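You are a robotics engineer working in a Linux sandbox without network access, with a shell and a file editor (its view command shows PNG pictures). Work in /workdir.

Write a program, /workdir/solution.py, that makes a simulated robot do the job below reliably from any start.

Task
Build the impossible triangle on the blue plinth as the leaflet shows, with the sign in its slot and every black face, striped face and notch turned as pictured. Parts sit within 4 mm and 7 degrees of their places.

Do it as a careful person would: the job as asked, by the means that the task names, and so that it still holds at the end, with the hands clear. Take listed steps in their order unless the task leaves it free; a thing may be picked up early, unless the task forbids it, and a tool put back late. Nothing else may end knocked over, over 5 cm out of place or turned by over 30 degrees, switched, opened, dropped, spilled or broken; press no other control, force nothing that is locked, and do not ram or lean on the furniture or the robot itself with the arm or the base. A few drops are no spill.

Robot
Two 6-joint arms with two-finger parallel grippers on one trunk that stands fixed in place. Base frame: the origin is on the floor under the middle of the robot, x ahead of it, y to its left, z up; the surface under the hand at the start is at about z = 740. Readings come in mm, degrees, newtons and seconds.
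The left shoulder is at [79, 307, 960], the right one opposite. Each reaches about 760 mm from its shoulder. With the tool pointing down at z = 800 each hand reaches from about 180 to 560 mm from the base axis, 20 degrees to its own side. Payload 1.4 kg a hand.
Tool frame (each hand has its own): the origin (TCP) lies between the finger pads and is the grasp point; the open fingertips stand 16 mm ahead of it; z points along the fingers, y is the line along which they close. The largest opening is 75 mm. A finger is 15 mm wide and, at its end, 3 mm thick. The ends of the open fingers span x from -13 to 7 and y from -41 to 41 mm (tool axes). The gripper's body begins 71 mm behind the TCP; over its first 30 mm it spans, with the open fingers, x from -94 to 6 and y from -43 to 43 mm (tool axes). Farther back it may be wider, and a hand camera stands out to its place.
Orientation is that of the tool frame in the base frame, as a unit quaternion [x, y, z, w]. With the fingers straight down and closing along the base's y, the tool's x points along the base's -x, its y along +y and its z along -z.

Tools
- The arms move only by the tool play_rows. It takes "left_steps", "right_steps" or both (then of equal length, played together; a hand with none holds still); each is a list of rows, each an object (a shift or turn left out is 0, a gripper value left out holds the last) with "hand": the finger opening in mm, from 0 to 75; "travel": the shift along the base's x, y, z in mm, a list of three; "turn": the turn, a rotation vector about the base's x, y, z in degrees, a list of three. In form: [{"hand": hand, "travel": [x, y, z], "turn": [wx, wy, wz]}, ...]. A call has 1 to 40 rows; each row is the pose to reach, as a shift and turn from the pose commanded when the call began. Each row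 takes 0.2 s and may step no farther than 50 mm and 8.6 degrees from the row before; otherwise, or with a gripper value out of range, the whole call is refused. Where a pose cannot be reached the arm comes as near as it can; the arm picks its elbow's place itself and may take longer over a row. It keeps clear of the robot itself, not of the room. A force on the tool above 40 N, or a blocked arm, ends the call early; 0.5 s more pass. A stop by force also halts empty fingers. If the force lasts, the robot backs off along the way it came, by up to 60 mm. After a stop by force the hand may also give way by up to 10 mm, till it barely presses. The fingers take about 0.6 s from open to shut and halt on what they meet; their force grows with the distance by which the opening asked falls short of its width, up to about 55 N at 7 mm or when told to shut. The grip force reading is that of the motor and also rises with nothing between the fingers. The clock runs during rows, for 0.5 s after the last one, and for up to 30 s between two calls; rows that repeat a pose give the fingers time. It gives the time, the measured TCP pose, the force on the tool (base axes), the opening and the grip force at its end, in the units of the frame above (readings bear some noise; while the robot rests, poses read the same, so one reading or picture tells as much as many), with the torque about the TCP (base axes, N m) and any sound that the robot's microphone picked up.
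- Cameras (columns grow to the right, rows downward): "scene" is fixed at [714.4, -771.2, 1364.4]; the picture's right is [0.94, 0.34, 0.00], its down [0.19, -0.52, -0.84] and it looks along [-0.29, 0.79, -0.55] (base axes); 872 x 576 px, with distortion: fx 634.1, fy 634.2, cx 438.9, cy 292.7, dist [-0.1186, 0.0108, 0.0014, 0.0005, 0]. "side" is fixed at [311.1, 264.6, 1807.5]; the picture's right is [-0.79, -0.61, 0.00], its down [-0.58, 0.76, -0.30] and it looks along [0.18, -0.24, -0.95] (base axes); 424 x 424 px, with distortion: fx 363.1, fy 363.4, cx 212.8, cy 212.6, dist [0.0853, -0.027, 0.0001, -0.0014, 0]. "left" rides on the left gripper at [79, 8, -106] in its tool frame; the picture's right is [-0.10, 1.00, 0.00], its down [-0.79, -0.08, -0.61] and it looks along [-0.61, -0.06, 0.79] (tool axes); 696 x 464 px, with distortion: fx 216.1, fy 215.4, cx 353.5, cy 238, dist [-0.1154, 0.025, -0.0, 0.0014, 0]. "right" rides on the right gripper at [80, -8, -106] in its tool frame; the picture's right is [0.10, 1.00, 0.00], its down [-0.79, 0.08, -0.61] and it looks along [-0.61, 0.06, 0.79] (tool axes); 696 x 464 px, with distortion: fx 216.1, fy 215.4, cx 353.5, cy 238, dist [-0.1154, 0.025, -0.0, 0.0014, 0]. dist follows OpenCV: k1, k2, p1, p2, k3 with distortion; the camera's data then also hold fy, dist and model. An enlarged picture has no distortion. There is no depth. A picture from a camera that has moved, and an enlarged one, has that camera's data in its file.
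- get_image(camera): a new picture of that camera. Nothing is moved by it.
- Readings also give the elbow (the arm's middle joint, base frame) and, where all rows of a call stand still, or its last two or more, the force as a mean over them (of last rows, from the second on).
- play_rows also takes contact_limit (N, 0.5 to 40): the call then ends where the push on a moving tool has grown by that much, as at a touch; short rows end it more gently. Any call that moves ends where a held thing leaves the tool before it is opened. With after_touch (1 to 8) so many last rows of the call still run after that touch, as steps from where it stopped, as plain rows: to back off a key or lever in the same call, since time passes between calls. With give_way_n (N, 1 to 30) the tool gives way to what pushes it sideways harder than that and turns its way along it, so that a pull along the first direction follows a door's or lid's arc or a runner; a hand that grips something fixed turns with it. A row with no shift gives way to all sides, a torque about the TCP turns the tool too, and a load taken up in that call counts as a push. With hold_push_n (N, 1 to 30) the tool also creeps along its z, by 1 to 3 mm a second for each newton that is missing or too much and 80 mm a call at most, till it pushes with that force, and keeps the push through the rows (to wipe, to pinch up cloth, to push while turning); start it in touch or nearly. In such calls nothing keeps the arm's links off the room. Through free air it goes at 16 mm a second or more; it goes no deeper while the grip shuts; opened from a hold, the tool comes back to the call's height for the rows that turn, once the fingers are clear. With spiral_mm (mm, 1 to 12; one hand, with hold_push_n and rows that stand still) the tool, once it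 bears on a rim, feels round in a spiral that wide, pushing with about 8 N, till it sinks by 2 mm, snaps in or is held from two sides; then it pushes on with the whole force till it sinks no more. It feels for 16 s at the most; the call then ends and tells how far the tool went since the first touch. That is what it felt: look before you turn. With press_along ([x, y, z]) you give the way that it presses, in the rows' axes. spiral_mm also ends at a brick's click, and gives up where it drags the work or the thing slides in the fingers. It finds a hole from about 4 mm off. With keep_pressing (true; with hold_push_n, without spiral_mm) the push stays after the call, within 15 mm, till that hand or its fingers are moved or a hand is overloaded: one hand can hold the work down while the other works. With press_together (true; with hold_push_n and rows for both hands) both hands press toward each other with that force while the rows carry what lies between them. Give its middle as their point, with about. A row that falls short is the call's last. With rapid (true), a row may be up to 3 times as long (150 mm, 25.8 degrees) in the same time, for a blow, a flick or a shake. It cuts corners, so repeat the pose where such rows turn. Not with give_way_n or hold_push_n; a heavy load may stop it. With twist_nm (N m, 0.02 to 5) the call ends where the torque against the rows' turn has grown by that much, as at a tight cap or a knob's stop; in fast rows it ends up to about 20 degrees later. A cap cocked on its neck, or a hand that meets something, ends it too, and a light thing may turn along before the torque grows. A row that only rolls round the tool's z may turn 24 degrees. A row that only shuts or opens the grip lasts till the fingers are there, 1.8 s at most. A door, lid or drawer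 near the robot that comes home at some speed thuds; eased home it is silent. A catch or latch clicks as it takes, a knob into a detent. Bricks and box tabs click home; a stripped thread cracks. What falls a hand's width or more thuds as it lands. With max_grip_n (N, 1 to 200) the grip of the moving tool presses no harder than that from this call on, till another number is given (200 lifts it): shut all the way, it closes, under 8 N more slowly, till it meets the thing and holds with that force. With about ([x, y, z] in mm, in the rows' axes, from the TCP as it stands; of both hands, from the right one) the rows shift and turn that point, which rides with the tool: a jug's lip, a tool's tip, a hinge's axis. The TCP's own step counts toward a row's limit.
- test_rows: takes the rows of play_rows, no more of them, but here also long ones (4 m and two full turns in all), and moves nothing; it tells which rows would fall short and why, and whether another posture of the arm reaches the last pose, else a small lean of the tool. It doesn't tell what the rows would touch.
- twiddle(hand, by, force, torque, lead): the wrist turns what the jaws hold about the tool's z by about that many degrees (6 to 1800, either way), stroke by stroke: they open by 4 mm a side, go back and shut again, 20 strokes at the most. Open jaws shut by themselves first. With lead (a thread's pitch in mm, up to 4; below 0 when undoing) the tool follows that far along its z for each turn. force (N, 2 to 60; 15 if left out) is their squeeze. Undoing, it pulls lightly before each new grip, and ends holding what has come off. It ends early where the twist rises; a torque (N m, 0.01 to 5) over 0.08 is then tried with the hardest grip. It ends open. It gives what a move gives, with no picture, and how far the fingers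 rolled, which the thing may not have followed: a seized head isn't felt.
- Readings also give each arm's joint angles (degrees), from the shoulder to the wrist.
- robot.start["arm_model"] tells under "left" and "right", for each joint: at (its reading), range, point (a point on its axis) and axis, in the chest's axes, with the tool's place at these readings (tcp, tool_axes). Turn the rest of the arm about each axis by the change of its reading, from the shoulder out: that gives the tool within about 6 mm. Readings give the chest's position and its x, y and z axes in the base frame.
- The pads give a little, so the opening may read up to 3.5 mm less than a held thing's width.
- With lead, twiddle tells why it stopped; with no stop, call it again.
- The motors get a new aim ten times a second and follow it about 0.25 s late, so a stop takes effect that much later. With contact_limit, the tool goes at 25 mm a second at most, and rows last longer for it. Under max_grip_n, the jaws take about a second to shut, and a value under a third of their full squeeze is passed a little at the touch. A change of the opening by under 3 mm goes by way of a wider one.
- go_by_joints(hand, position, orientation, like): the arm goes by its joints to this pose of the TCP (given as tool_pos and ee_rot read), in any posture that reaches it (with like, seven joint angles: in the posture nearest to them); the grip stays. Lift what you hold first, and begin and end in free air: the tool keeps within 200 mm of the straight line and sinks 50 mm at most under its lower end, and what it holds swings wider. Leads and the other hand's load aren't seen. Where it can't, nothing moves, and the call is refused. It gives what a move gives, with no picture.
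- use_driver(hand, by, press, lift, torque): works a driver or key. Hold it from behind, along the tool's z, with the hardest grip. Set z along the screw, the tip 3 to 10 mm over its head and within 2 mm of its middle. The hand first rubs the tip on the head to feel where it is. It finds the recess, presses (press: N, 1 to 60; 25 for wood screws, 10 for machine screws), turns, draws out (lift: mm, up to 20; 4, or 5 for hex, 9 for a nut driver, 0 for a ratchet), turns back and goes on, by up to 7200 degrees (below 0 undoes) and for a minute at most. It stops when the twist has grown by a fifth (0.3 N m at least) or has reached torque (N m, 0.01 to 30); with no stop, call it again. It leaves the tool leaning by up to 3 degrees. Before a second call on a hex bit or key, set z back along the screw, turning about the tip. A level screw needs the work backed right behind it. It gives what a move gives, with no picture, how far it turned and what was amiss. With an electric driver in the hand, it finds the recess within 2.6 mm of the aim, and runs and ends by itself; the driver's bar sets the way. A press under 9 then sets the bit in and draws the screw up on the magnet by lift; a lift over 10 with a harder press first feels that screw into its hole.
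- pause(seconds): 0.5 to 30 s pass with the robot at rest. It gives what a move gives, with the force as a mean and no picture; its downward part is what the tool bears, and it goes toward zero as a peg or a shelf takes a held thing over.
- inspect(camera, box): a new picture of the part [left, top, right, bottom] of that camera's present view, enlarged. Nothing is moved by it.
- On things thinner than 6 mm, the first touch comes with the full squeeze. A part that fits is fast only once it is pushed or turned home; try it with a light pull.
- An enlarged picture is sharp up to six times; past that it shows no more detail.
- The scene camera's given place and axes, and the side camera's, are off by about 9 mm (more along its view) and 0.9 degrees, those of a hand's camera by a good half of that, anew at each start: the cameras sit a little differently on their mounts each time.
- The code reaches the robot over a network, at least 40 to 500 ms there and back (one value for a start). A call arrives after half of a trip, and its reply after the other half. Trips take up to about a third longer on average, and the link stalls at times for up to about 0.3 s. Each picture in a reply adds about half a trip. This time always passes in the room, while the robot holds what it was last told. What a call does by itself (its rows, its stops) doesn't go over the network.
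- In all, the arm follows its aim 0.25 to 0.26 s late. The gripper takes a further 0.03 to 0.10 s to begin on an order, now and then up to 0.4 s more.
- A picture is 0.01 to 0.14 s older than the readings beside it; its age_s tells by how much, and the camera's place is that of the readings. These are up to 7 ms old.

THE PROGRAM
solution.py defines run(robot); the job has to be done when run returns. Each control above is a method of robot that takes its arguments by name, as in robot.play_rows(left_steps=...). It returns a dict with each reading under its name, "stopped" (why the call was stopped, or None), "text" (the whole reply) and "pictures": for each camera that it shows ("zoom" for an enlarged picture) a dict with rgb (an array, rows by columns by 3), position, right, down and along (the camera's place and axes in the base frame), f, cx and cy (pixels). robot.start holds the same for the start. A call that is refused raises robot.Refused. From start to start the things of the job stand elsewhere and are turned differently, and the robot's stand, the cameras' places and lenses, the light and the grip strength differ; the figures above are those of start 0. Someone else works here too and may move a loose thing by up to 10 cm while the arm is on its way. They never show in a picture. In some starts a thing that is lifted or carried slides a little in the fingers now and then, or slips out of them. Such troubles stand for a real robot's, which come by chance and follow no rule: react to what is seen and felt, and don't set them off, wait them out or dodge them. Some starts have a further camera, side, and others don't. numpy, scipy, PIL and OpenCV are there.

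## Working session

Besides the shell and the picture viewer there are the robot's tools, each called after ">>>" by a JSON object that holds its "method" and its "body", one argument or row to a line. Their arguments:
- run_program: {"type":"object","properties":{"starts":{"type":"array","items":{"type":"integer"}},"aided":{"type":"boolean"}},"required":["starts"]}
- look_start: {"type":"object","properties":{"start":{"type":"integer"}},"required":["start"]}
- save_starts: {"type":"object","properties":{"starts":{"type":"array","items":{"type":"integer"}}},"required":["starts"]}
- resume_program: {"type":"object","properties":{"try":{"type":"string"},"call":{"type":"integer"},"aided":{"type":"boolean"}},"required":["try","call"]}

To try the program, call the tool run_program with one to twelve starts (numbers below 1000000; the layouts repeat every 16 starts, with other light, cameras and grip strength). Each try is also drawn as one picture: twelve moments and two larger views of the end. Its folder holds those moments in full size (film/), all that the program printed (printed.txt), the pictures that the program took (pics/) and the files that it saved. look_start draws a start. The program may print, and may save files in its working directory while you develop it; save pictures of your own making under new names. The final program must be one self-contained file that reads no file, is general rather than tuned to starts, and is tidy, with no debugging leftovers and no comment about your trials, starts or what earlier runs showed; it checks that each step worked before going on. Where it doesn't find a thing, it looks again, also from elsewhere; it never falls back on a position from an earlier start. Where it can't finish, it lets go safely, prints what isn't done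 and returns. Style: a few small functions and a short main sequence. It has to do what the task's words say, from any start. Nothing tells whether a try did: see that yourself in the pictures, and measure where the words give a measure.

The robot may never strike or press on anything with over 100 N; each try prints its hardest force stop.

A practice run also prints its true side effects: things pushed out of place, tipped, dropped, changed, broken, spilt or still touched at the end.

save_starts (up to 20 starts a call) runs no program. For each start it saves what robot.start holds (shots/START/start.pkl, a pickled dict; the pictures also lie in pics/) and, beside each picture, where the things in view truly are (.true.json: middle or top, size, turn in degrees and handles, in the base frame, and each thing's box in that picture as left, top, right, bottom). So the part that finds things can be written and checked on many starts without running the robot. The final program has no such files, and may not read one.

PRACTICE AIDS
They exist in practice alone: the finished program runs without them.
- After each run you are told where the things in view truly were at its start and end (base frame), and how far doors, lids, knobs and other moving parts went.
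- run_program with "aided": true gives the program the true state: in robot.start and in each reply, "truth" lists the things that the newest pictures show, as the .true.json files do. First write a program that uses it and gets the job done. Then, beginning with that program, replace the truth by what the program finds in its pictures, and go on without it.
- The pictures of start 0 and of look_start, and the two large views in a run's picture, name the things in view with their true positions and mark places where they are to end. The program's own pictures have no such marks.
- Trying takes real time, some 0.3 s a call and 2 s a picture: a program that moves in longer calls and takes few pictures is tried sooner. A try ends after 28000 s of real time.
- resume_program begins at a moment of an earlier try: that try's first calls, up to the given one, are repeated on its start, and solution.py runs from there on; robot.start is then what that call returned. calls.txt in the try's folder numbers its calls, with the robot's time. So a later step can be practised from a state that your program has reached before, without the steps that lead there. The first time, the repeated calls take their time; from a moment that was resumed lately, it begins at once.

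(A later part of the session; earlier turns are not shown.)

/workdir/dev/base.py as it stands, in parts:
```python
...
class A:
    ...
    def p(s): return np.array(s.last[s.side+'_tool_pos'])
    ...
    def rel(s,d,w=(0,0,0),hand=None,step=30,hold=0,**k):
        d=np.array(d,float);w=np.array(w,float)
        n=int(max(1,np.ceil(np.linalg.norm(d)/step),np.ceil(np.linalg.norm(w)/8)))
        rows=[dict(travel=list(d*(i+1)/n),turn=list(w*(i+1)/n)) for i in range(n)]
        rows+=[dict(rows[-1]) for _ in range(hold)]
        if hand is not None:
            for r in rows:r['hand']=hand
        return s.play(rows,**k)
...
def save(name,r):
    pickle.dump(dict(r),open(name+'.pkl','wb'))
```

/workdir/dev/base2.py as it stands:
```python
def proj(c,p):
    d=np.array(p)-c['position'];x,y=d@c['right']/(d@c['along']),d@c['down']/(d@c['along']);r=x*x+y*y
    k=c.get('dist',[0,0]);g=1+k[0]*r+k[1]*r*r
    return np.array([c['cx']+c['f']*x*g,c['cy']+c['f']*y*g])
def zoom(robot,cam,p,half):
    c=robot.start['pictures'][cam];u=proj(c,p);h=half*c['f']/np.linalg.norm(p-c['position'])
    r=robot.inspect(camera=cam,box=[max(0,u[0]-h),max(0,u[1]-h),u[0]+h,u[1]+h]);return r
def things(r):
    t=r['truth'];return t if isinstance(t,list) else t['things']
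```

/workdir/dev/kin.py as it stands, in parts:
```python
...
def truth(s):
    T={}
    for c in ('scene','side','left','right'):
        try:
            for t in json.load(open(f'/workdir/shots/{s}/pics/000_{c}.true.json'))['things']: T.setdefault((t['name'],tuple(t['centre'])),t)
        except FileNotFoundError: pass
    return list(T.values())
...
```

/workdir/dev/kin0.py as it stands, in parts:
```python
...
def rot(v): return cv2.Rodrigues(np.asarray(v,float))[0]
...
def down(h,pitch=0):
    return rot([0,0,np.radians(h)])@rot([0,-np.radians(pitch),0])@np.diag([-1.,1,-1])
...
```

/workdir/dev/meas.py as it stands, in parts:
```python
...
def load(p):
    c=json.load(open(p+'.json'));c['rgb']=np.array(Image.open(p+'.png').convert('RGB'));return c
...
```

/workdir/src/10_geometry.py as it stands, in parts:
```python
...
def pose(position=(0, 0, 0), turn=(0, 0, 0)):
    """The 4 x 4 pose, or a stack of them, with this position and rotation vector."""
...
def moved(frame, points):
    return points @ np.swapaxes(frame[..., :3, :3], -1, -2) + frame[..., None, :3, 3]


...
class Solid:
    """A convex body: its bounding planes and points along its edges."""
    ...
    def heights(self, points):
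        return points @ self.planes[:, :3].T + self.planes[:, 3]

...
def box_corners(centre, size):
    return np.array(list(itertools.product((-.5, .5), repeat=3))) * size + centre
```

View /workdir/view/a.png

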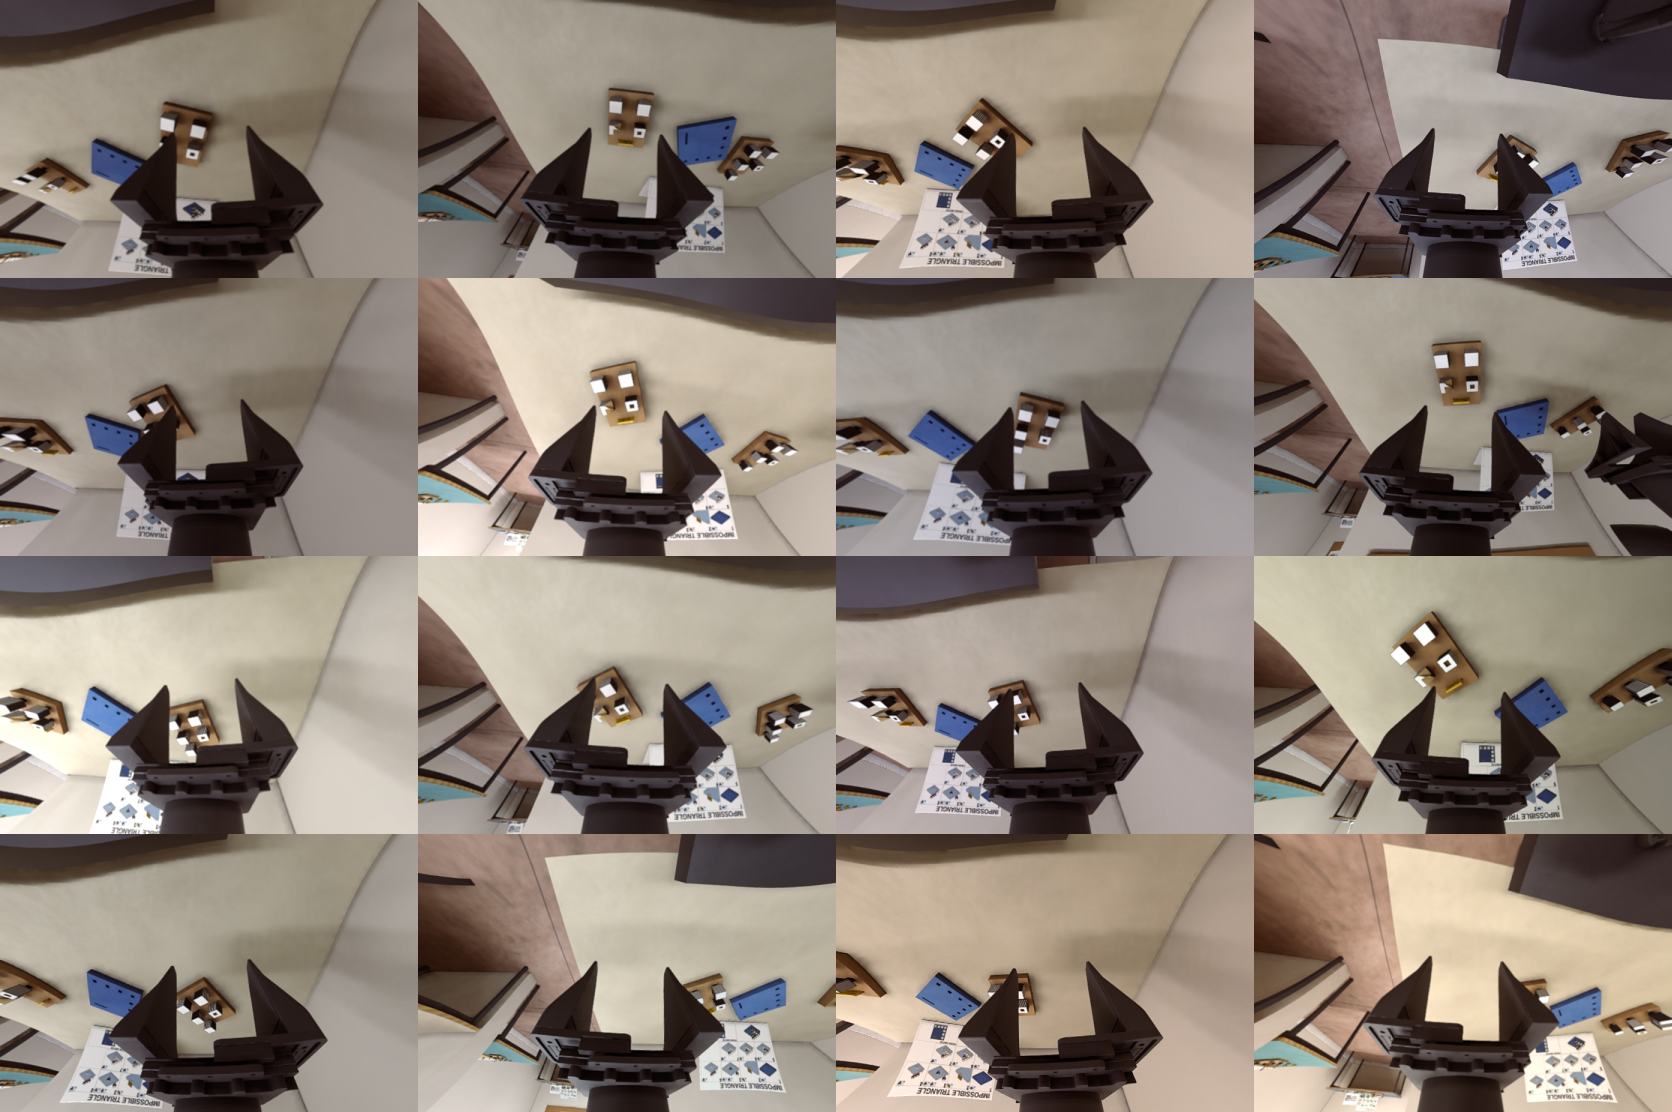

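```bash
cd /workdir && cat > src/20_shapes.py <<'E'
# ---------------------------------------------------------------- what the kit and the hand look like
# A mark is a point on an edge that shows in pictures. Its rows are: the point, the way along the
# edge, the way across it, a normal that has to face the eye, a normal that has to face away (or
# zero), and the mix of red, green and blue that rises across it. The way across is as long as the
# free room to the next such edge.

POINT, ALONG, ACROSS, FRONT, BACK, TINT = range(6)
LIGHTER = np.array([.3, .4, .3])
LESS_BLUE = np.array([.9, 0, -.6])
LESS_BROWN = np.array([-.7, 0, 1.])
LESS_YELLOW = np.array([-.5, -.4, .9])

BOARD_HEIGHT = 24
HOLE_DEPTH = 14
PLAY = .8
CUBE = np.array([32., 32, 32])
PEG = np.array([12., 12, 26])
SIGN = np.array([50., 6, 36])
PRINT_BORDER = .8


def edge(start, end, across, front, tint, back=(0, 0, 0), spacing=4., room=50.):
    start, end = np.asarray(start, float), np.asarray(end, float)
    length = norm(end - start)
    count = max(1, round(length / spacing))
    return np.array([[start + (end - start) * (i + 1) / (count + 1), (end - start) / length,
                      across / norm(across) * room, front, back, tint] for i in range(count)])


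def outline(centre, size, normal, tint, rim=0, spacing=4.):
    """Marks round a rectangle; rim is 1 for its edges against the background, -1 for the others."""
    u, v = (axis * size / 2 for axis in (X, Y, Z) if axis @ normal == 0)
    return np.vstack([edge(centre + a - b, centre + a + b, a, normal, tint, rim * a / norm(a), spacing)
                      for a, b in ((u, v), (-u, v), (v, u), (-v, u))])


def silhouette(centre, size, tint, spacing=4.):
    return np.vstack([outline(centre + n * size / 2, size, n, tint, 1, spacing) for n in (X, Y, Z, -X, -Y, -Z)])


def cube_marks():
    stripes = [edge((x + side * .85, 16 * face, -18), (x + side * .85, 16 * face, 18), side * X, face * Y,
                    LIGHTER, spacing=12, room=3.7)
               for x in 3.72 * np.arange(-3.5, 4) for side in (-1, 1) for face in (-1, 1)]
    peg = silhouette(-29 * Z, PEG, LESS_BLUE, 3)
    return np.vstack(stripes + [silhouette(0 * Z, CUBE, LIGHTER), peg[peg[:, POINT, 2] < -17],
                                outline(16 * Z, CUBE - 2 * PRINT_BORDER, Z, -LIGHTER)])


def notched_marks():
    marks = cube_marks()
    uncut = marks[:, POINT, 2] < marks[:, POINT, 0] + 11
    rim = np.array([(4, 15, 16), (4, -4, 16), (-8, -4, 16), (4, -16, 16)])
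    return np.vstack([marks[uncut]] + [edge(a, b, np.cross(b - a, Z), Z, -Z, spacing=2) for a, b in zip(rim, rim[1:])])


class Kind:
    """A kind of loose part. Its plug, of the given size, ends `foot` under its origin."""

    def __init__(self, name, solids, marks, turns, plug=PEG, foot=42):
        self.name, self.marks, self.plug, self.foot = name, marks, plug, foot
        self.solids = [Solid(corners) for corners in solids]
        self.symmetries = pose(turn=np.outer(turns, Z))

    def seated(self, x, y, z=0, yaw=0):
        """Its pose in the hole whose mouth is at x, y, z."""
        return pose((x, y, z + self.foot - HOLE_DEPTH), yaw * Z)


BLOCK, STEM = box_corners(0, CUBE), box_corners(-29 * Z, PEG)
CUT_BLOCK = [c for c in BLOCK if c[2] < c[0] + 12] + [(x, y, x + 12) for x in (-16, 4) for y in (-16, 16)]
PLAIN = Kind("plain cube", [BLOCK, STEM], cube_marks(), (0, 180))
SOCKET = Kind("socket cube", [BLOCK, STEM],
              np.vstack([cube_marks(), outline(16 * Z, PEG + PLAY, Z, Z, spacing=2.5)]), (0, 180))
NOTCHED = Kind("notched cube", [CUT_BLOCK + [(-8, -4, 16), (-16, 4, 8)], STEM], notched_marks(), (0,))
TITLE = Kind("sign", [box_corners(-7 * Z, SIGN)], silhouette(-7 * Z, SIGN, LESS_YELLOW, 2.5), (0,), SIGN, 25)


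class Pattern:
    """A kind of board; its origin is the middle of its top."""

    def __init__(self, name, size, tint, holes, slots):
        self.name, self.tint, self.holes, self.slots = name, tint, holes, slots
        self.size = np.array([*size, BOARD_HEIGHT])
        middle = -BOARD_HEIGHT / 2 * Z
        self.solids = [Solid(box_corners(middle, self.size))]
        mouths = [outline(np.array([x, y, 0]), plug + PLAY, Z, LIGHTER, spacing=3.5)
                  for plug, places in ((PEG, holes), (SIGN, slots)) for x, y in places]
        self.marks = np.vstack(mouths + [silhouette(middle, self.size, tint, 6),
                                         outline(0 * Z, self.size, Z, -LIGHTER, -1, 9)])


PLINTH = Pattern("plinth", (184, 184), LESS_BLUE,
                 [(-66, y) for y in (-66, -22, 22, 66)] + [(x, -66) for x in (-22, 22, 66)], [(48, 66)])
HOLDER_HOLES = [(x, y) for y in (-68, 2) for x in (-35, 35)]
CUBE_HOLDER = Pattern("cube holder", (124, 190), LESS_BROWN, HOLDER_HOLES + [(35, 69)], [])
SIGN_HOLDER = Pattern("sign holder", (124, 190), LESS_BROWN, HOLDER_HOLES, [(0, 69)])

# A finger, level by level from its tip: z, least x, and y of its inside and outside from the pad.
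FINGER = np.array([(16, -6, 0, 3), (-12, -29, 2, 8.5), (-34, -50, 3.5, 17), (-54, -96, 5, 27), (-68, -96, 5, 27)])
FINGER_BACK = 6
FINGERS = {side: [Solid([(x, side * y, z) for z, least, *ys in FINGER[i:i + 2] for x in (least, FINGER_BACK) for y in ys])
                  for i in range(len(FINGER) - 1)] for side in (-1, 1)}
PALM = [Solid(box_corners((-45, 0, -79), (102, 88, 26))), Solid(box_corners((-54, 0, -135), (76, 58, 90)))]


def hand_solids(opening):
    """The hand's solids, without its camera, with their poses in the tool's frame."""
    fingers = [(solid, pose(side * opening / 2 * Y)) for side in FINGERS for solid in FINGERS[side]]
    return fingers + [(solid, np.eye(4)) for solid in PALM]


E
cat > src/40_kin.py <<'E'
# ---------------------------------------------------------------- the arms

def leaning(heading, lean, position=(0, 0, 0)):
    """The tool pointing down, then leaned towards a heading; the fingers close across the heading."""
    heading, lean = np.broadcast_arrays(heading, lean)
    return pose(position, heading[..., None] * Z) @ pose(turn=(180 - lean)[..., None] * Y)


class Chain:
    """An arm's six joints."""
    USED = [0, 1, 3, 4, 5, 6]
    EASY = np.array([0., 45, 65, 40, 90, 0])

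    def __init__(self, start, side):
        model = start["arm_model"][side]
        axes, origin = np.array(start["chest axes"]), np.array(start["chest position"])
        self.at, self.range, points, directions = (np.array(model[key], float)[self.USED]
                                                   for key in ("at", "range", "point", "axis"))
        self.points, self.axes = points @ axes + origin, directions @ axes
        self.tool = pose(model["tcp"] @ axes + origin,
                         Rotation.from_matrix((model["tool_axes"] @ axes).T).as_rotvec(degrees=True))
        upper, fore = np.diff(self.points[1:4], axis=0)
        self.length = norm(upper) + norm(fore)
        self.straight = self.at[2] - np.degrees(np.arccos(upper @ fore / norm(upper) / norm(fore)))
        self.range[2, 0] = self.straight + 4

    def forward(self, angles):
        """The tool's poses, and how they change with each joint, for a stack of joint angles."""
        frame, lines = np.tile(np.eye(4), (len(angles), 1, 1)), []
        for point, axis, change in zip(self.points, self.axes, (angles - self.at).T):
            lines.append((frame[:, :3, :3] @ point + frame[:, :3, 3], frame[:, :3, :3] @ axis))
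            frame = frame @ pose(point, np.outer(change, axis)) @ pose(-point)
        tool = frame @ self.tool
        return tool, np.stack([np.hstack([np.radians(np.cross(axis, tool[:, :3, 3] - point)), axis])
                               for point, axis in lines], -1)

    def solve(self, goals):
        """Joint angles for a stack of tool poses, and by how much they miss."""
        angles, weight = np.tile(self.EASY, (len(goals), 1)), np.array([1, 1, 1, 3., 3, 3])
        for _ in range(16):
            tool, rates = self.forward(angles)
            miss, rates = gap(tool, goals) * weight, rates * weight[:, None]
            back = rates.transpose(0, 2, 1)
            step = np.linalg.solve(back @ rates + .02 * np.eye(6), back @ miss[..., None])[..., 0]
            step /= np.maximum(1, np.abs(step).max(1, keepdims=True) / 30)
            angles = np.clip(angles + step, *self.range.T)
        return angles, norm(miss, axis=1)

    def spare(self, goals):
        """How much reach (mm) and joint travel (degrees) is left at each pose; below 0 if none."""
        angles, miss = self.solve(goals)
        stretch = self.length * (1 - np.cos(np.radians(angles[:, 2] - self.straight) / 2))
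        travel = np.minimum(angles - self.range[:, 0], self.range[:, 1] - angles).min(1)
        return np.where(miss < 1, np.minimum(stretch, travel), -miss)


E
cat > dev/feas.py <<'E'
import sys,time;sys.path.insert(0,'dev')
from kin import truth,start
exec(''.join(open(f'src/{f}.py').read() for f in('10_geometry','20_shapes','40_kin')))
def clearance(tools,hand,obst):
    pts=np.vstack([moved(T,s.points) for s,T in obst]);hp=np.vstack([moved(T,s.corners) for s,T in hand])
    loc=moved(inv(tools),pts);c=np.min([s.heights(moved(inv(T),loc)).max(-1).min(-1) for s,T in hand],0)
    w=moved(tools,hp);d=np.min([s.heights(moved(inv(T),w)).max(-1).min(-1) for s,T in obst],0)
    return np.minimum(np.minimum(c,d),w[...,2].min(-1)-740)
def hand(side,w): return hand_solids(w)+[(Solid(moved(pose((86,8 if side=='left' else -8,-116),(0,-37.5,0)),box_corners(0,(24,24,20)))),np.eye(4)),(Solid(box_corners((30,4 if side=='left' else -4,-119),(100,12,8))),np.eye(4))]
th=np.arange(-40,66,2.5)
def rg(ok): return '%3d..%2d'%(th[ok].min(),th[ok].max()) if ok.any() else '   --  '
steps=[(TITLE,48,66,0),(SOCKET,66,-66,0),(PLAIN,-66,-66,0),(PLAIN,-66,66,0),(PLAIN,-66,22,0),(PLAIN,-66,-22,0),(PLAIN,-22,-66,0),(PLAIN,22,-66,0),(SOCKET,66,-66,44),(NOTCHED,66,-66,88)]
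KN={'plain cube':PLAIN,'socket cube':SOCKET,'notched cube':NOTCHED,'title sign':TITLE}
for s in map(int,sys.argv[2:]):
    st=start(s);T=truth(s);B={t['name']:pose(np.add(t['centre'],12*Z),t['yaw']*Z) for t in T if t['name'] not in KN}
    parts=[(KN[t['name']],pose(t['centre'][:2]+[750+KN[t['name']].foot],t['yaw']*Z)) for t in T if t['name'] in KN]
    C={a:Chain(st,a) for a in('left','right')};ob0=[(p.solids[0],B[p.name]) for p in(PLINTH,CUBE_HOLDER,SIGN_HOLDER)]
    def line(k,P,ob,opts):
        o=[]
        for a,h in opts:
            w=(32 if k is not TITLE else (50 if h%180 else 6))+8
            tools=P@leaning(h,th,(0,0,4 if k is not TITLE else 10));ok=C[a].spare(tools)>6
            if ok.any(): ok[ok]=clearance(tools[ok],hand(a,w),ob)>2
            if ok.any(): o.append(f'{a[0]}{h}:{rg(ok)}')
        return ' '.join(o)
    opts=[(a,h) for a in C for h in(0,90,180,270)]
    ob=list(ob0)
    for i,(k,x,y,z) in enumerate(steps):
        P=B['plinth']@k.seated(x,y,z)
        if str(i) in sys.argv[1]: print(s,'place',k.name[:5],(x,y,z),line(k,P,ob,opts))
        ob+=[(q,P) for q in k.solids]
    for i,(k,P) in enumerate(parts):
        if 'P' in sys.argv[1] or ('S' in sys.argv[1] and k is TITLE)or ('N' in sys.argv[1] and k is NOTCHED): print(s,' pick',k.name[:5],P[:2,3],line(k,P,ob0+[(q,Q) for j,(kk,Q) in enumerate(parts) if j!=i for q in kk.solids],opts))
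E
time python3 dev/feas.py 03S $(seq 0 15); python3 dev/feas.py 0123456789P 3 14
```

```text
0 place sign (48, 66, 0) l90: 25..55 r90: 12..55 r180: 12..65 r270:-37.. 7
0 place plain (-66, 66, 0) l90: 32..40 r180: 40..50
0  pick sign [ 610. -286.] r0: 37..65 r90: 17..37 r180:-40..-20
1 place sign (48, 66, 0) l90: 15..55 l180: 15..65 r90:-40..25 r180:  7..65 r270: -5..55
1 place plain (-66, 66, 0) l90: 37..40 l180: 40..50 r180: 32..50
1  pick sign [ 515. -226.] r0:-40..35 r90: -5..37 r180:-35..65
2 place sign (48, 66, 0) l90: 37..55 r90: 25..55 r180: 17..55 r270:-37..-5
2 place plain (-66, 66, 0) r180: 45..50
2  pick sign [ 591. -328.] r0:-40.. 5 r90: 12..37 r180: 15..65
3 place sign (48, 66, 0) l90: 45..55 r90: 50..55 r180: 25..65 r270:-37..-37
3 place plain (-66, 66, 0) 
3  pick sign [ 513. -348.] r0:-40..17 r90: -7..37 r180:-25..65
4 place sign (48, 66, 0) l90: 35..55 r90: 27..55 r180: 22..65
4 place plain (-66, 66, 0) l90: 35..40 r180: 50..50
4  pick sign [ 569. -333.] r0:-40..27 r90:  7..37 r180: -7..62
5 place sign (48, 66, 0) l90: 37..55 r90: 25..55 r180: 17..65 r270:-37..-10
5 place plain (-66, 66, 0) l90: 40..40 r180: 45..50
5  pick sign [ 462. -269.] l0: 57..65 r0:-40..65 r90:-17..37 r180:-40..25
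6 place sign (48, 66, 0) l90: 30..55 r90:-22..55 r180:  5..65 r270:-37..37
6 place plain (-66, 66, 0) r180: 32..50
6  pick sign [ 572. -303.] r0:-12..50 r90:  7..37 r180:-32..32
7 place sign (48, 66, 0) l0:-40..-22 l90: 25..55 l180: 40..65 r180: 17..65
7 place plain (-66, 66, 0) r180: 45..50
7  pick sign [ 462. -209.] l0: 45..65 r0:-40..50 r90:-15..37 r180:-40..52
8 place sign (48, 66, 0) l90: 22..55 r90:  0..55 r180:  7..55 r270:-37..20
8 place plain (-66, 66, 0) l90: 30..40 r180: 35..50
8  pick sign [ 528. -312.] r0:-40..-17 r90: -5..37 r180:-12..65
9 place sign (48, 66, 0) l90: 32..55 r90: 25..55 r180: 17..65 r270:-37..-5
9 place plain (-66, 66, 0) l90: 37..40 r180: 45..50
9  pick sign [ 552. -242.] r0: -5..65 r90:  5..37 r180:-40.. 2
10 place sign (48, 66, 0) l90: 42..55 r90: 52..55 r180: 30..55
10 place plain (-66, 66, 0) 
10  pick sign [ 530. -206.] r0:-40..27 r90:  0..37 r180:-20..65
11 place sign (48, 66, 0) l90: 30..55 r90: 47..55 r180: 25..65 r270:-37..-35
11 place plain (-66, 66, 0) l90: 37..40
11  pick sign [ 445. -216.] l0: 40..65 r0:-37..65 r90:-20..37 r180:-40.. 7
12 place sign (48, 66, 0) l90: 32..55 r90: 17..55 r180: 15..65 r270:-37..-15
12 place plain (-66, 66, 0) l90: 32..40 r180: 42..50
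12  pick sign [ 505. -303.] r0:-27..65 r90:-10..37 r180:-40..15
13 place sign (48, 66, 0) l90: 35..55 r180: 20..65
13 place plain (-66, 66, 0) r180: 47..50
13  pick sign [ 587. -199.] r0: 22..55 r90: 15..37 r180:-37..-2
14 place sign (48, 66, 0) l90: 37..55 r180: 17..65
14 place plain (-66, 66, 0) r180: 45..50
14  pick sign [ 494. -336.] r0:-40..30 r90:-10..37 r180:-40..65
15 place sign (48, 66, 0) l90: 25..55 r90:  7..55 r180: 10..65 r270:-37..12
15 place plain (-66, 66, 0) l90: 32..40 r180: 37..50
15  pick sign [ 554. -210.] r0:-10..55 r90:  5..37 r180:-40..30
3 place sign (48, 66, 0) l90: 45..55 r90: 50..55 r180: 25..65 r270:-37..-37
3 place socke (66, -66, 0) l0:-35.. 2 l90: 12..65 l180: 17..55 r90: 10..65 r180: 12..65 r270:-40..10
3 place plain (-66, -66, 0) l0:-25..-22 l90: 22..65 l180: 40..40
3 place plain (-66, 66, 0) 
3 place plain (-66, 22, 0) l90: 42..65
3 place plain (-66, -22, 0) l90: 32..65
3 place plain (-22, -66, 0) l0:-30..-12 l180: 32..65 r180: 32..65
3 place plain (22, -66, 0) l0:-40..-5 l180: 25..65 r180: 22..65
3 place socke (66, -66, 44) l90: 15..65 r90: 22..65 r180: 12..65 r270:-40..-2
3 place notch (66, -66, 88) l90: 17..65 r180: 17..65 r270:-40..-27
3  pick plain [345. 193.] l0:-40..65 l90:-30..65 r90: 25..65 r180: 30..65
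3  pick socke [ 468. -287.] r0:-17..65 r90:-30..65 r270:-37..-2
3  pick plain [316. 257.] l0:-37..55 l90:-40..-5 l270:-37..65 r0: 40..65 r90: 45..65
3  pick plain [ 405. -256.] l90: 50..65 r0:-37..-12 r90:-30..65 r180:-40..65
3  pick plain [409. 221.] l0:-27..65 l90:-37..-25 l270:-35..65 r0: 40..65 r90: 62..65
3  pick plain [ 375. -319.] r0:-40..12 r90:-32..65 r180:-37..65
3  pick plain [470. 248.] l0:-27..65 l90:-15..40 l180:-40..-12
3  pick socke [381. 285.] l0:-37..65 l90:-32..65 l180:-40.. 5 r90: 55..65
3  pick notch [ 437. -350.] r0:-40..20 r90:-20..65 r180:-37..65
3  pick sign [ 513. -348.] r0:-40..17 r90: -7..37 r180:-25..65
14 place sign (48, 66, 0) l90: 37..55 r180: 17..65
14 place socke (66, -66, 0) l0:-40..10 l90:  5..65 l180: -2..65 r90:-20..10 r180: 12..65 r270: 10..40
14 place plain (-66, -66, 0) l90: 22..60 l180: 27..40
14 place plain (-66, 66, 0) r180: 45..50
14 place plain (-66, 22, 0) l90: 42..65
14 place plain (-66, -22, 0) l90: 32..65
14 place plain (-22, -66, 0) l180: 17..65 r180: 32..65
14 place plain (22, -66, 0) l0:-40..-5 l180:  7..65 r180: 22..65
14 place socke (66, -66, 44) l0:-40..10 l90:  7..65 l180:  2..65 r180: 12..65
14 place notch (66, -66, 88) l0:-40.. 2 l90: 10..65 l180: 10..65 r180: 17..65
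14  pick plain [485. 237.] l0:-40..65 l90:-10..65 l180:-37..35 r180: 65..65
14  pick socke [ 441. -283.] r0:-20..65 r90:-40..65 r270:-40..15
14  pick plain [483. 307.] l0:-12..65 l90:-40..50 l270:-37..52
14  pick plain [ 375. -262.] l0: 55..65 l90: 52..65 r0:-37.. 7 r90:-32..65 r180:-40..65
14  pick plain [555. 239.] l0:  5..65 l90:-37..30 l270:-15..65
14  pick plain [ 353. -328.] r0:-40..27 r90:-35..52 r180:-37..57
14  pick plain [622. 241.] l90: 22..40
14  pick socke [553. 309.] l0:-37..52 l90:  5..65 l180:-40..47
14  pick notch [ 420. -349.] r0:-40..32 r90:-22..65 r180:-40..62
14  pick sign [ 494. -336.] r0:-40..30 r90:-10..37 r180:-40..65
real	0m7.923s
user	0m7.375s
sys	0m0.476s
```

```bash
cd /workdir && cat dev/kin0.py dev/base.py dev/base2.py > solution.py; cat >> solution.py <<'E'
def run(robot):
    R=A(robot,'right')
    T=things(robot.start);get=lambda n:[t for t in T if t['name']==n][0]
    P=get('plinth');H=get('sign holder')
    Rp=rot([0,0,np.radians(P['yaw'])]);W=lambda x:Rp@np.array(x,float)+P['centre']
    Rh=rot([0,0,np.radians(H['yaw'])]);V=lambda x:Rh@np.array(x,float)+H['centre']
    import builtins,io,contextlib
    def quiet(f,*a,**k):
        with contextlib.redirect_stdout(io.StringIO()): return f(*a,**k)
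    zoom(robot,'scene',np.array(get('title sign')['centre']),60)
    M=down(P['yaw']+180,15)
    for i in range(2):quiet(R.to,W([125,0,120]),M,hand=0)
    r=robot.get_image(camera='right')
    lf=[t for t in things(r) if t['name']=='leaflet']
    if lf:
        r=dict(zoom(robot,'side',np.array(lf[0]['centre']),170));r['lf']=lf[0];save('leaf',r)
    for i in range(2):quiet(R.to,W([120,0,20]),M)
    for i in range(7):
        r=R.rel(Rp@[-9,0,0],step=3);print(R.p,r['right_force'])
    R.rel(Rp@[70,0,0]);R.rel([0,0,100])
E
```

```text
(no output)
```

>>> {"method": "run_program", "body": {
  "starts": [13,2,9],
  "aided": true
}}

```text
start 13: the program ran to its end; ended at 18 s after 16 calls; force stops 0; side effects: none; picture: runs/008_start13/film.png
truly, at the start (base frame, mm): plinth middle [559.0, 19.0, 752.0], turned -139.0 degrees; plain cube middle [419.0, 246.0, 779.0], turned -60.0 degrees; socket cube middle [512.0, -197.0, 779.0], turned 26.0 degrees; plain cube middle [383.0, 306.0, 779.0], turned 30.0 degrees; plain cube middle [449.0, -229.0, 779.0], turned -64.0 degrees; plain cube middle [479.0, 281.0, 779.0], turned 30.0 degrees; plain cube middle [480.0, -291.0, 779.0], turned -64.0 degrees; plain cube middle [537.0, 315.0, 779.0], turned -60.0 degrees; socket cube middle [444.0, 341.0, 779.0], turned -60.0 degrees; notched cube middle [543.0, -260.0, 779.0], turned -64.0 degrees; title sign middle [587.0, -199.0, 768.0], turned -64.0 degrees; cube holder middle [460.0, 310.0, 752.0], turned -60.0 degrees; sign holder middle [526.0, -230.0, 752.0], turned -64.0 degrees
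truly, at the end (base frame, mm): plinth middle [574.0, 32.0, 752.0], turned -140.0 degrees; plain cube middle [419.0, 246.0, 779.0], turned -60.0 degrees; socket cube middle [512.0, -197.0, 779.0], turned 26.0 degrees; plain cube middle [383.0, 306.0, 779.0], turned 30.0 degrees; plain cube middle [449.0, -229.0, 779.0], turned -64.0 degrees; plain cube middle [479.0, 281.0, 779.0], turned 30.0 degrees; plain cube middle [480.0, -291.0, 779.0], turned -64.0 degrees; plain cube middle [537.0, 315.0, 779.0], turned -60.0 degrees; socket cube middle [444.0, 341.0, 779.0], turned -60.0 degrees; notched cube middle [543.0, -260.0, 779.0], turned -64.0 degrees; title sign middle [587.0, -199.0, 768.0], turned -64.0 degrees; sign holder middle [526.0, -230.0, 752.0], turned -64.0 degrees; cube holder middle [460.0, 310.0, 752.0], turned -60.0 degrees; leaflet middle [828.0, 9.0, 873.0], turned -97.0 degrees
[473.  -54.1 770.4] [-0.1, -0.4, 1.2]
[479.7 -50.1 771.3] [-3.0, -0.9, 0.7]
[483.1 -47.7 770.6] [-3.5, -2.0, 1.3]
[483.5 -46.8 771.5] [-5.1, -4.3, 2.7]
[486.6 -44.6 772.5] [-7.1, -4.8, 1.7]
[493.2 -38.8 772.6] [-8.0, -6.6, 3.5]
[501.3 -32.7 773.2] [-3.9, -4.7, 2.0]

start 2: the program ran to its end; ended at 16 s after 16 calls; force stops 0; side effects: none; picture: runs/008_start2/film.png
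truly, at the start (base frame, mm): plinth middle [551.0, -6.0, 752.0], turned -135.0 degrees; plain cube middle [385.0, 185.0, 779.0], turned -55.0 degrees; socket cube middle [546.0, -268.0, 779.0], turned -26.0 degrees; plain cube middle [345.0, 242.0, 779.0], turned 35.0 degrees; plain cube middle [483.0, -237.0, 779.0], turned -116.0 degrees; plain cube middle [442.0, 225.0, 779.0], turned 35.0 degrees; plain cube middle [453.0, -300.0, 779.0], turned -116.0 degrees; plain cube middle [497.0, 264.0, 779.0], turned -55.0 degrees; socket cube middle [402.0, 282.0, 779.0], turned -55.0 degrees; notched cube middle [516.0, -331.0, 779.0], turned -116.0 degrees; title sign middle [591.0, -328.0, 768.0], turned -116.0 degrees; cube holder middle [421.0, 253.0, 752.0], turned -55.0 degrees; sign holder middle [529.0, -298.0, 752.0], turned -116.0 degrees
truly, at the end (base frame, mm): plinth middle [565.0, 7.0, 752.0], turned -135.0 degrees; plain cube middle [385.0, 185.0, 779.0], turned -55.0 degrees; socket cube middle [546.0, -268.0, 779.0], turned -26.0 degrees; plain cube middle [345.0, 242.0, 779.0], turned 35.0 degrees; plain cube middle [483.0, -237.0, 779.0], turned -116.0 degrees; plain cube middle [442.0, 225.0, 779.0], turned 35.0 degrees; plain cube middle [453.0, -300.0, 779.0], turned -116.0 degrees; plain cube middle [497.0, 264.0, 779.0], turned -55.0 degrees; socket cube middle [402.0, 282.0, 779.0], turned -55.0 degrees; notched cube middle [516.0, -331.0, 779.0], turned -116.0 degrees; title sign middle [591.0, -328.0, 768.0], turned -116.0 degrees; sign holder middle [529.0, -298.0, 752.0], turned -116.0 degrees; cube holder middle [421.0, 253.0, 752.0], turned -55.0 degrees; leaflet middle [824.0, -13.0, 873.0], turned -97.0 degrees
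[470.2 -86.5 770.1] [-2.7, -1.1, 0.0]
[477.3 -79.8 770.9] [-5.6, -3.6, 0.9]
[480.  -78.1 770.8] [-3.1, -2.0, 0.6]
[480.3 -77.5 771. ] [-3.8, -4.2, 1.7]
[483.7 -74.8 772.4] [-5.5, -4.8, 3.5]
[490.2 -67.8 774.3] [-4.5, -5.5, 3.5]
[496.8 -61.9 775.4] [-6.1, -4.2, 4.5]

start 9: the program ran to its end; ended at 19 s after 16 calls; force stops 1, the hardest at 40 N; side effects: none; picture: runs/008_start9/film.png
truly, at the start (base frame, mm): plinth middle [533.0, 17.0, 752.0], turned -131.0 degrees; plain cube middle [499.0, 304.0, 779.0], turned -53.0 degrees; socket cube middle [477.0, -248.0, 779.0], turned 32.0 degrees; plain cube middle [457.0, 360.0, 779.0], turned 37.0 degrees; plain cube middle [417.0, -285.0, 779.0], turned -58.0 degrees; plain cube middle [555.0, 346.0, 779.0], turned 37.0 degrees; plain cube middle [454.0, -344.0, 779.0], turned -58.0 degrees; plain cube middle [608.0, 386.0, 779.0], turned -53.0 degrees; socket cube middle [513.0, 402.0, 779.0], turned -53.0 degrees; notched cube middle [513.0, -307.0, 779.0], turned -58.0 degrees; title sign middle [552.0, -242.0, 768.0], turned -58.0 degrees; sign holder middle [493.0, -279.0, 752.0], turned -58.0 degrees; cube holder middle [532.0, 373.0, 752.0], turned -53.0 degrees
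truly, at the end (base frame, mm): plinth middle [547.0, 33.0, 752.0], turned -131.0 degrees; plain cube middle [499.0, 304.0, 779.0], turned -53.0 degrees; socket cube middle [477.0, -248.0, 779.0], turned 32.0 degrees; plain cube middle [457.0, 360.0, 779.0], turned 37.0 degrees; plain cube middle [417.0, -285.0, 779.0], turned -58.0 degrees; plain cube middle [555.0, 346.0, 779.0], turned 37.0 degrees; plain cube middle [454.0, -344.0, 779.0], turned -58.0 degrees; plain cube middle [608.0, 386.0, 779.0], turned -53.0 degrees; socket cube middle [513.0, 402.0, 779.0], turned -53.0 degrees; notched cube middle [513.0, -307.0, 779.0], turned -58.0 degrees; title sign middle [552.0, -242.0, 768.0], turned -58.0 degrees; sign holder middle [493.0, -279.0, 752.0], turned -58.0 degrees; cube holder middle [532.0, 373.0, 752.0], turned -53.0 degrees; leaflet middle [829.0, 93.0, 873.0], turned -91.0 degrees
[459.7 -68.6 769.4] [-2.9, -2.8, 0.7]
[464.9 -61.2 769.4] [-2.0, -1.4, -0.1]
[465.5 -60.4 769.4] [-3.4, -4.1, 1.1]
[465.6 -59.9 769.8] [-4.7, -4.6, 2.3]
[470.6 -53.7 771.7] [-6.3, -5.0, 3.9]
[476.3 -47.4 773.4] [-4.7, -4.5, 4.6]
[481.4 -42.6 774.7] [-5.5, -4.5, 4.8]
```

```bash
cd /workdir; head -9 runs/008_start9/calls.txt; cat > dev/leaf.py <<'E'
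import pickle,numpy as np,cv2,glob
from PIL import Image
out=[];sg=[]
for s in (2,9,13):
    r=pickle.load(open(f'runs/008_start{s}/leaf.pkl','rb'));c=r['pictures']['zoom'];lf=r['lf'];print(lf)
    a=np.radians(lf['yaw']);u=np.array([np.cos(a),np.sin(a),0]);t=np.radians(lf['tilt'] or 55);v=np.array([-np.sin(a)*np.cos(t),np.cos(a)*np.cos(t),np.sin(t)])
    x,y=np.meshgrid(np.arange(-200,200,.66),np.arange(170,-170,-.66))
    d=lf['centre']+x[...,None]*u+y[...,None]*v-c['position'];w=d@c['along']
    out.append(cv2.remap(c['rgb'],(c['cx']+c['f']*(d@c['right'])/w).astype('f4'),(c['cy']+c['f']*(d@c['down'])/w).astype('f4'),2))
    sg.append(cv2.resize(np.array(Image.open(sorted(glob.glob(f'runs/008_start{s}/pics/*zoom.png'))[0]).convert('RGB')),(out[-1].shape[1],400)))
Image.fromarray(np.vstack([np.hstack(out),np.hstack(sg)])).save('view/a.png')
E
python3 dev/leaf.py
```

```text
1 0.1 s inspect
2 2.6 s play_rows
3 3.6 s play_rows
4 3.8 s get_image
5 4.1 s inspect
6 5.7 s play_rows
7 6.6 s play_rows
8 7.9 s play_rows
9 9.2 s play_rows
{'name': 'leaflet', 'centre': [824.0, -13.0, 873.0], 'size': [420.0, 193.0, 265.0], 'yaw': -97.0, 'tilt': 0, 'foot_top_z': [740.0, 1005.0]}
{'name': 'leaflet', 'centre': [829.0, 93.0, 873.0], 'size': [420.0, 193.0, 265.0], 'yaw': -91.0, 'tilt': 0, 'foot_top_z': [740.0, 1005.0]}
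{'name': 'leaflet', 'centre': [828.0, 9.0, 873.0], 'size': [420.0, 193.0, 265.0], 'yaw': -97.0, 'tilt': 0, 'foot_top_z': [740.0, 1005.0]}
```

View /workdir/view/a.png

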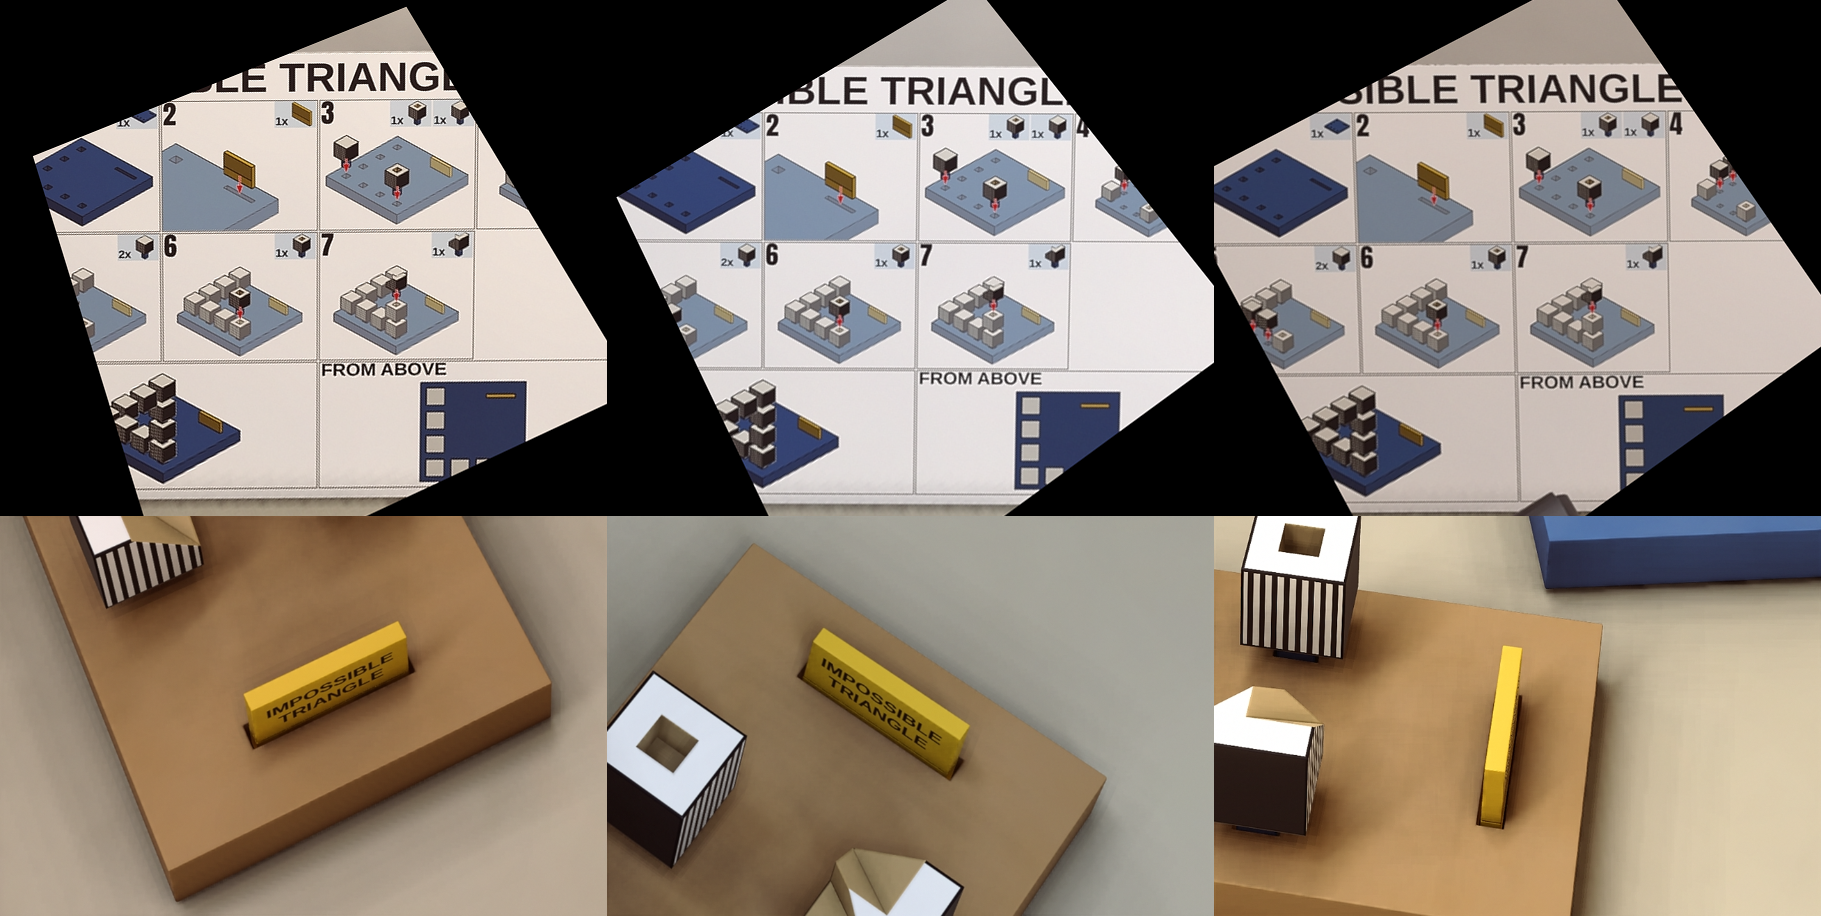

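```bash
cd /workdir && sed -i 's/LESS_YELLOW, 2.5), (0,), SIGN, 25)/LESS_YELLOW, 2.5), (0, 180), SIGN, 25)/' src/20_shapes.py && cat > dev/collect.py <<'E'
import pickle
class Arm:
    def __init__(self, robot, side):
        self.robot, self.side, self.reply = robot, side, robot.start
        self.chain = Chain(robot.start, side)
        self.aim = self.read
    @property
    def read(self):
        return pose(self.reply[self.side+"_tool_pos"], Rotation.from_quat(self.reply[self.side+"_ee_rot"]).as_rotvec(degrees=True))
    def glide(self, goal, hand, pace=30):
        way=gap(self.aim,goal);n=int(max(norm(way[:3])/pace,norm(way[3:])/7))+1
        rows=[dict(travel=list(way[:3]*(i+1)/n),turn=list(way[3:]*(i+1)/n),hand=hand) for i in range(n)]
        self.reply=self.robot.play_rows(**{self.side+'_steps':rows+rows[-1:]});self.aim=goal
def run(robot):
    T=robot.start['truth'];T=T if isinstance(T,list) else T['things']
    B={t['name']:pose(np.add(t['centre'],12*Z),t['yaw']*Z) for t in T}
    data=[]
    for side,holder in(('left','cube holder'),('right','sign holder')):
        a=Arm(robot,side);home=a.aim
        for name,spots in((holder,[((35,2,85),90,20),((-35,2,85),180,20),((35,-68,85),0,20),((0,-30,150),90,0)]),('plinth',[((66,-66,85),180,20),((-66,-66,70),90 if side=='left' else 180,20),((22,-66,70),90,20)])):
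            if name not in B: continue
            for p,h,l in spots:
                th=np.arange(l,50,5.);G=B[name]@leaning(h,th,p);ok=a.chain.spare(G)>8
                if not ok.any(): continue
                G=G[ok][0];up=G.copy();up[2,3]=900
                if norm(gap(a.aim,G)[:2])>150: a.glide(up,52)
                a.glide(G,52)
                r=robot.inspect(camera=side,box=[135,10,570,300]);c=r['pictures']['zoom'];c['rgb']=cv2.imencode('.png',c['rgb'])[1]
                data.append(dict(side=side,board=name,pic=c,reply={k:v for k,v in a.reply.items() if k not in('pictures','truth')},truth=r['truth']))
        a.glide(pose((280,400 if side=='left' else -400,960),180*Y),75)
    pickle.dump(data,open('data.pkl','wb'))
E
cat src/10* src/20* src/40* dev/collect.py > solution.py
```

```text
(no output)
```

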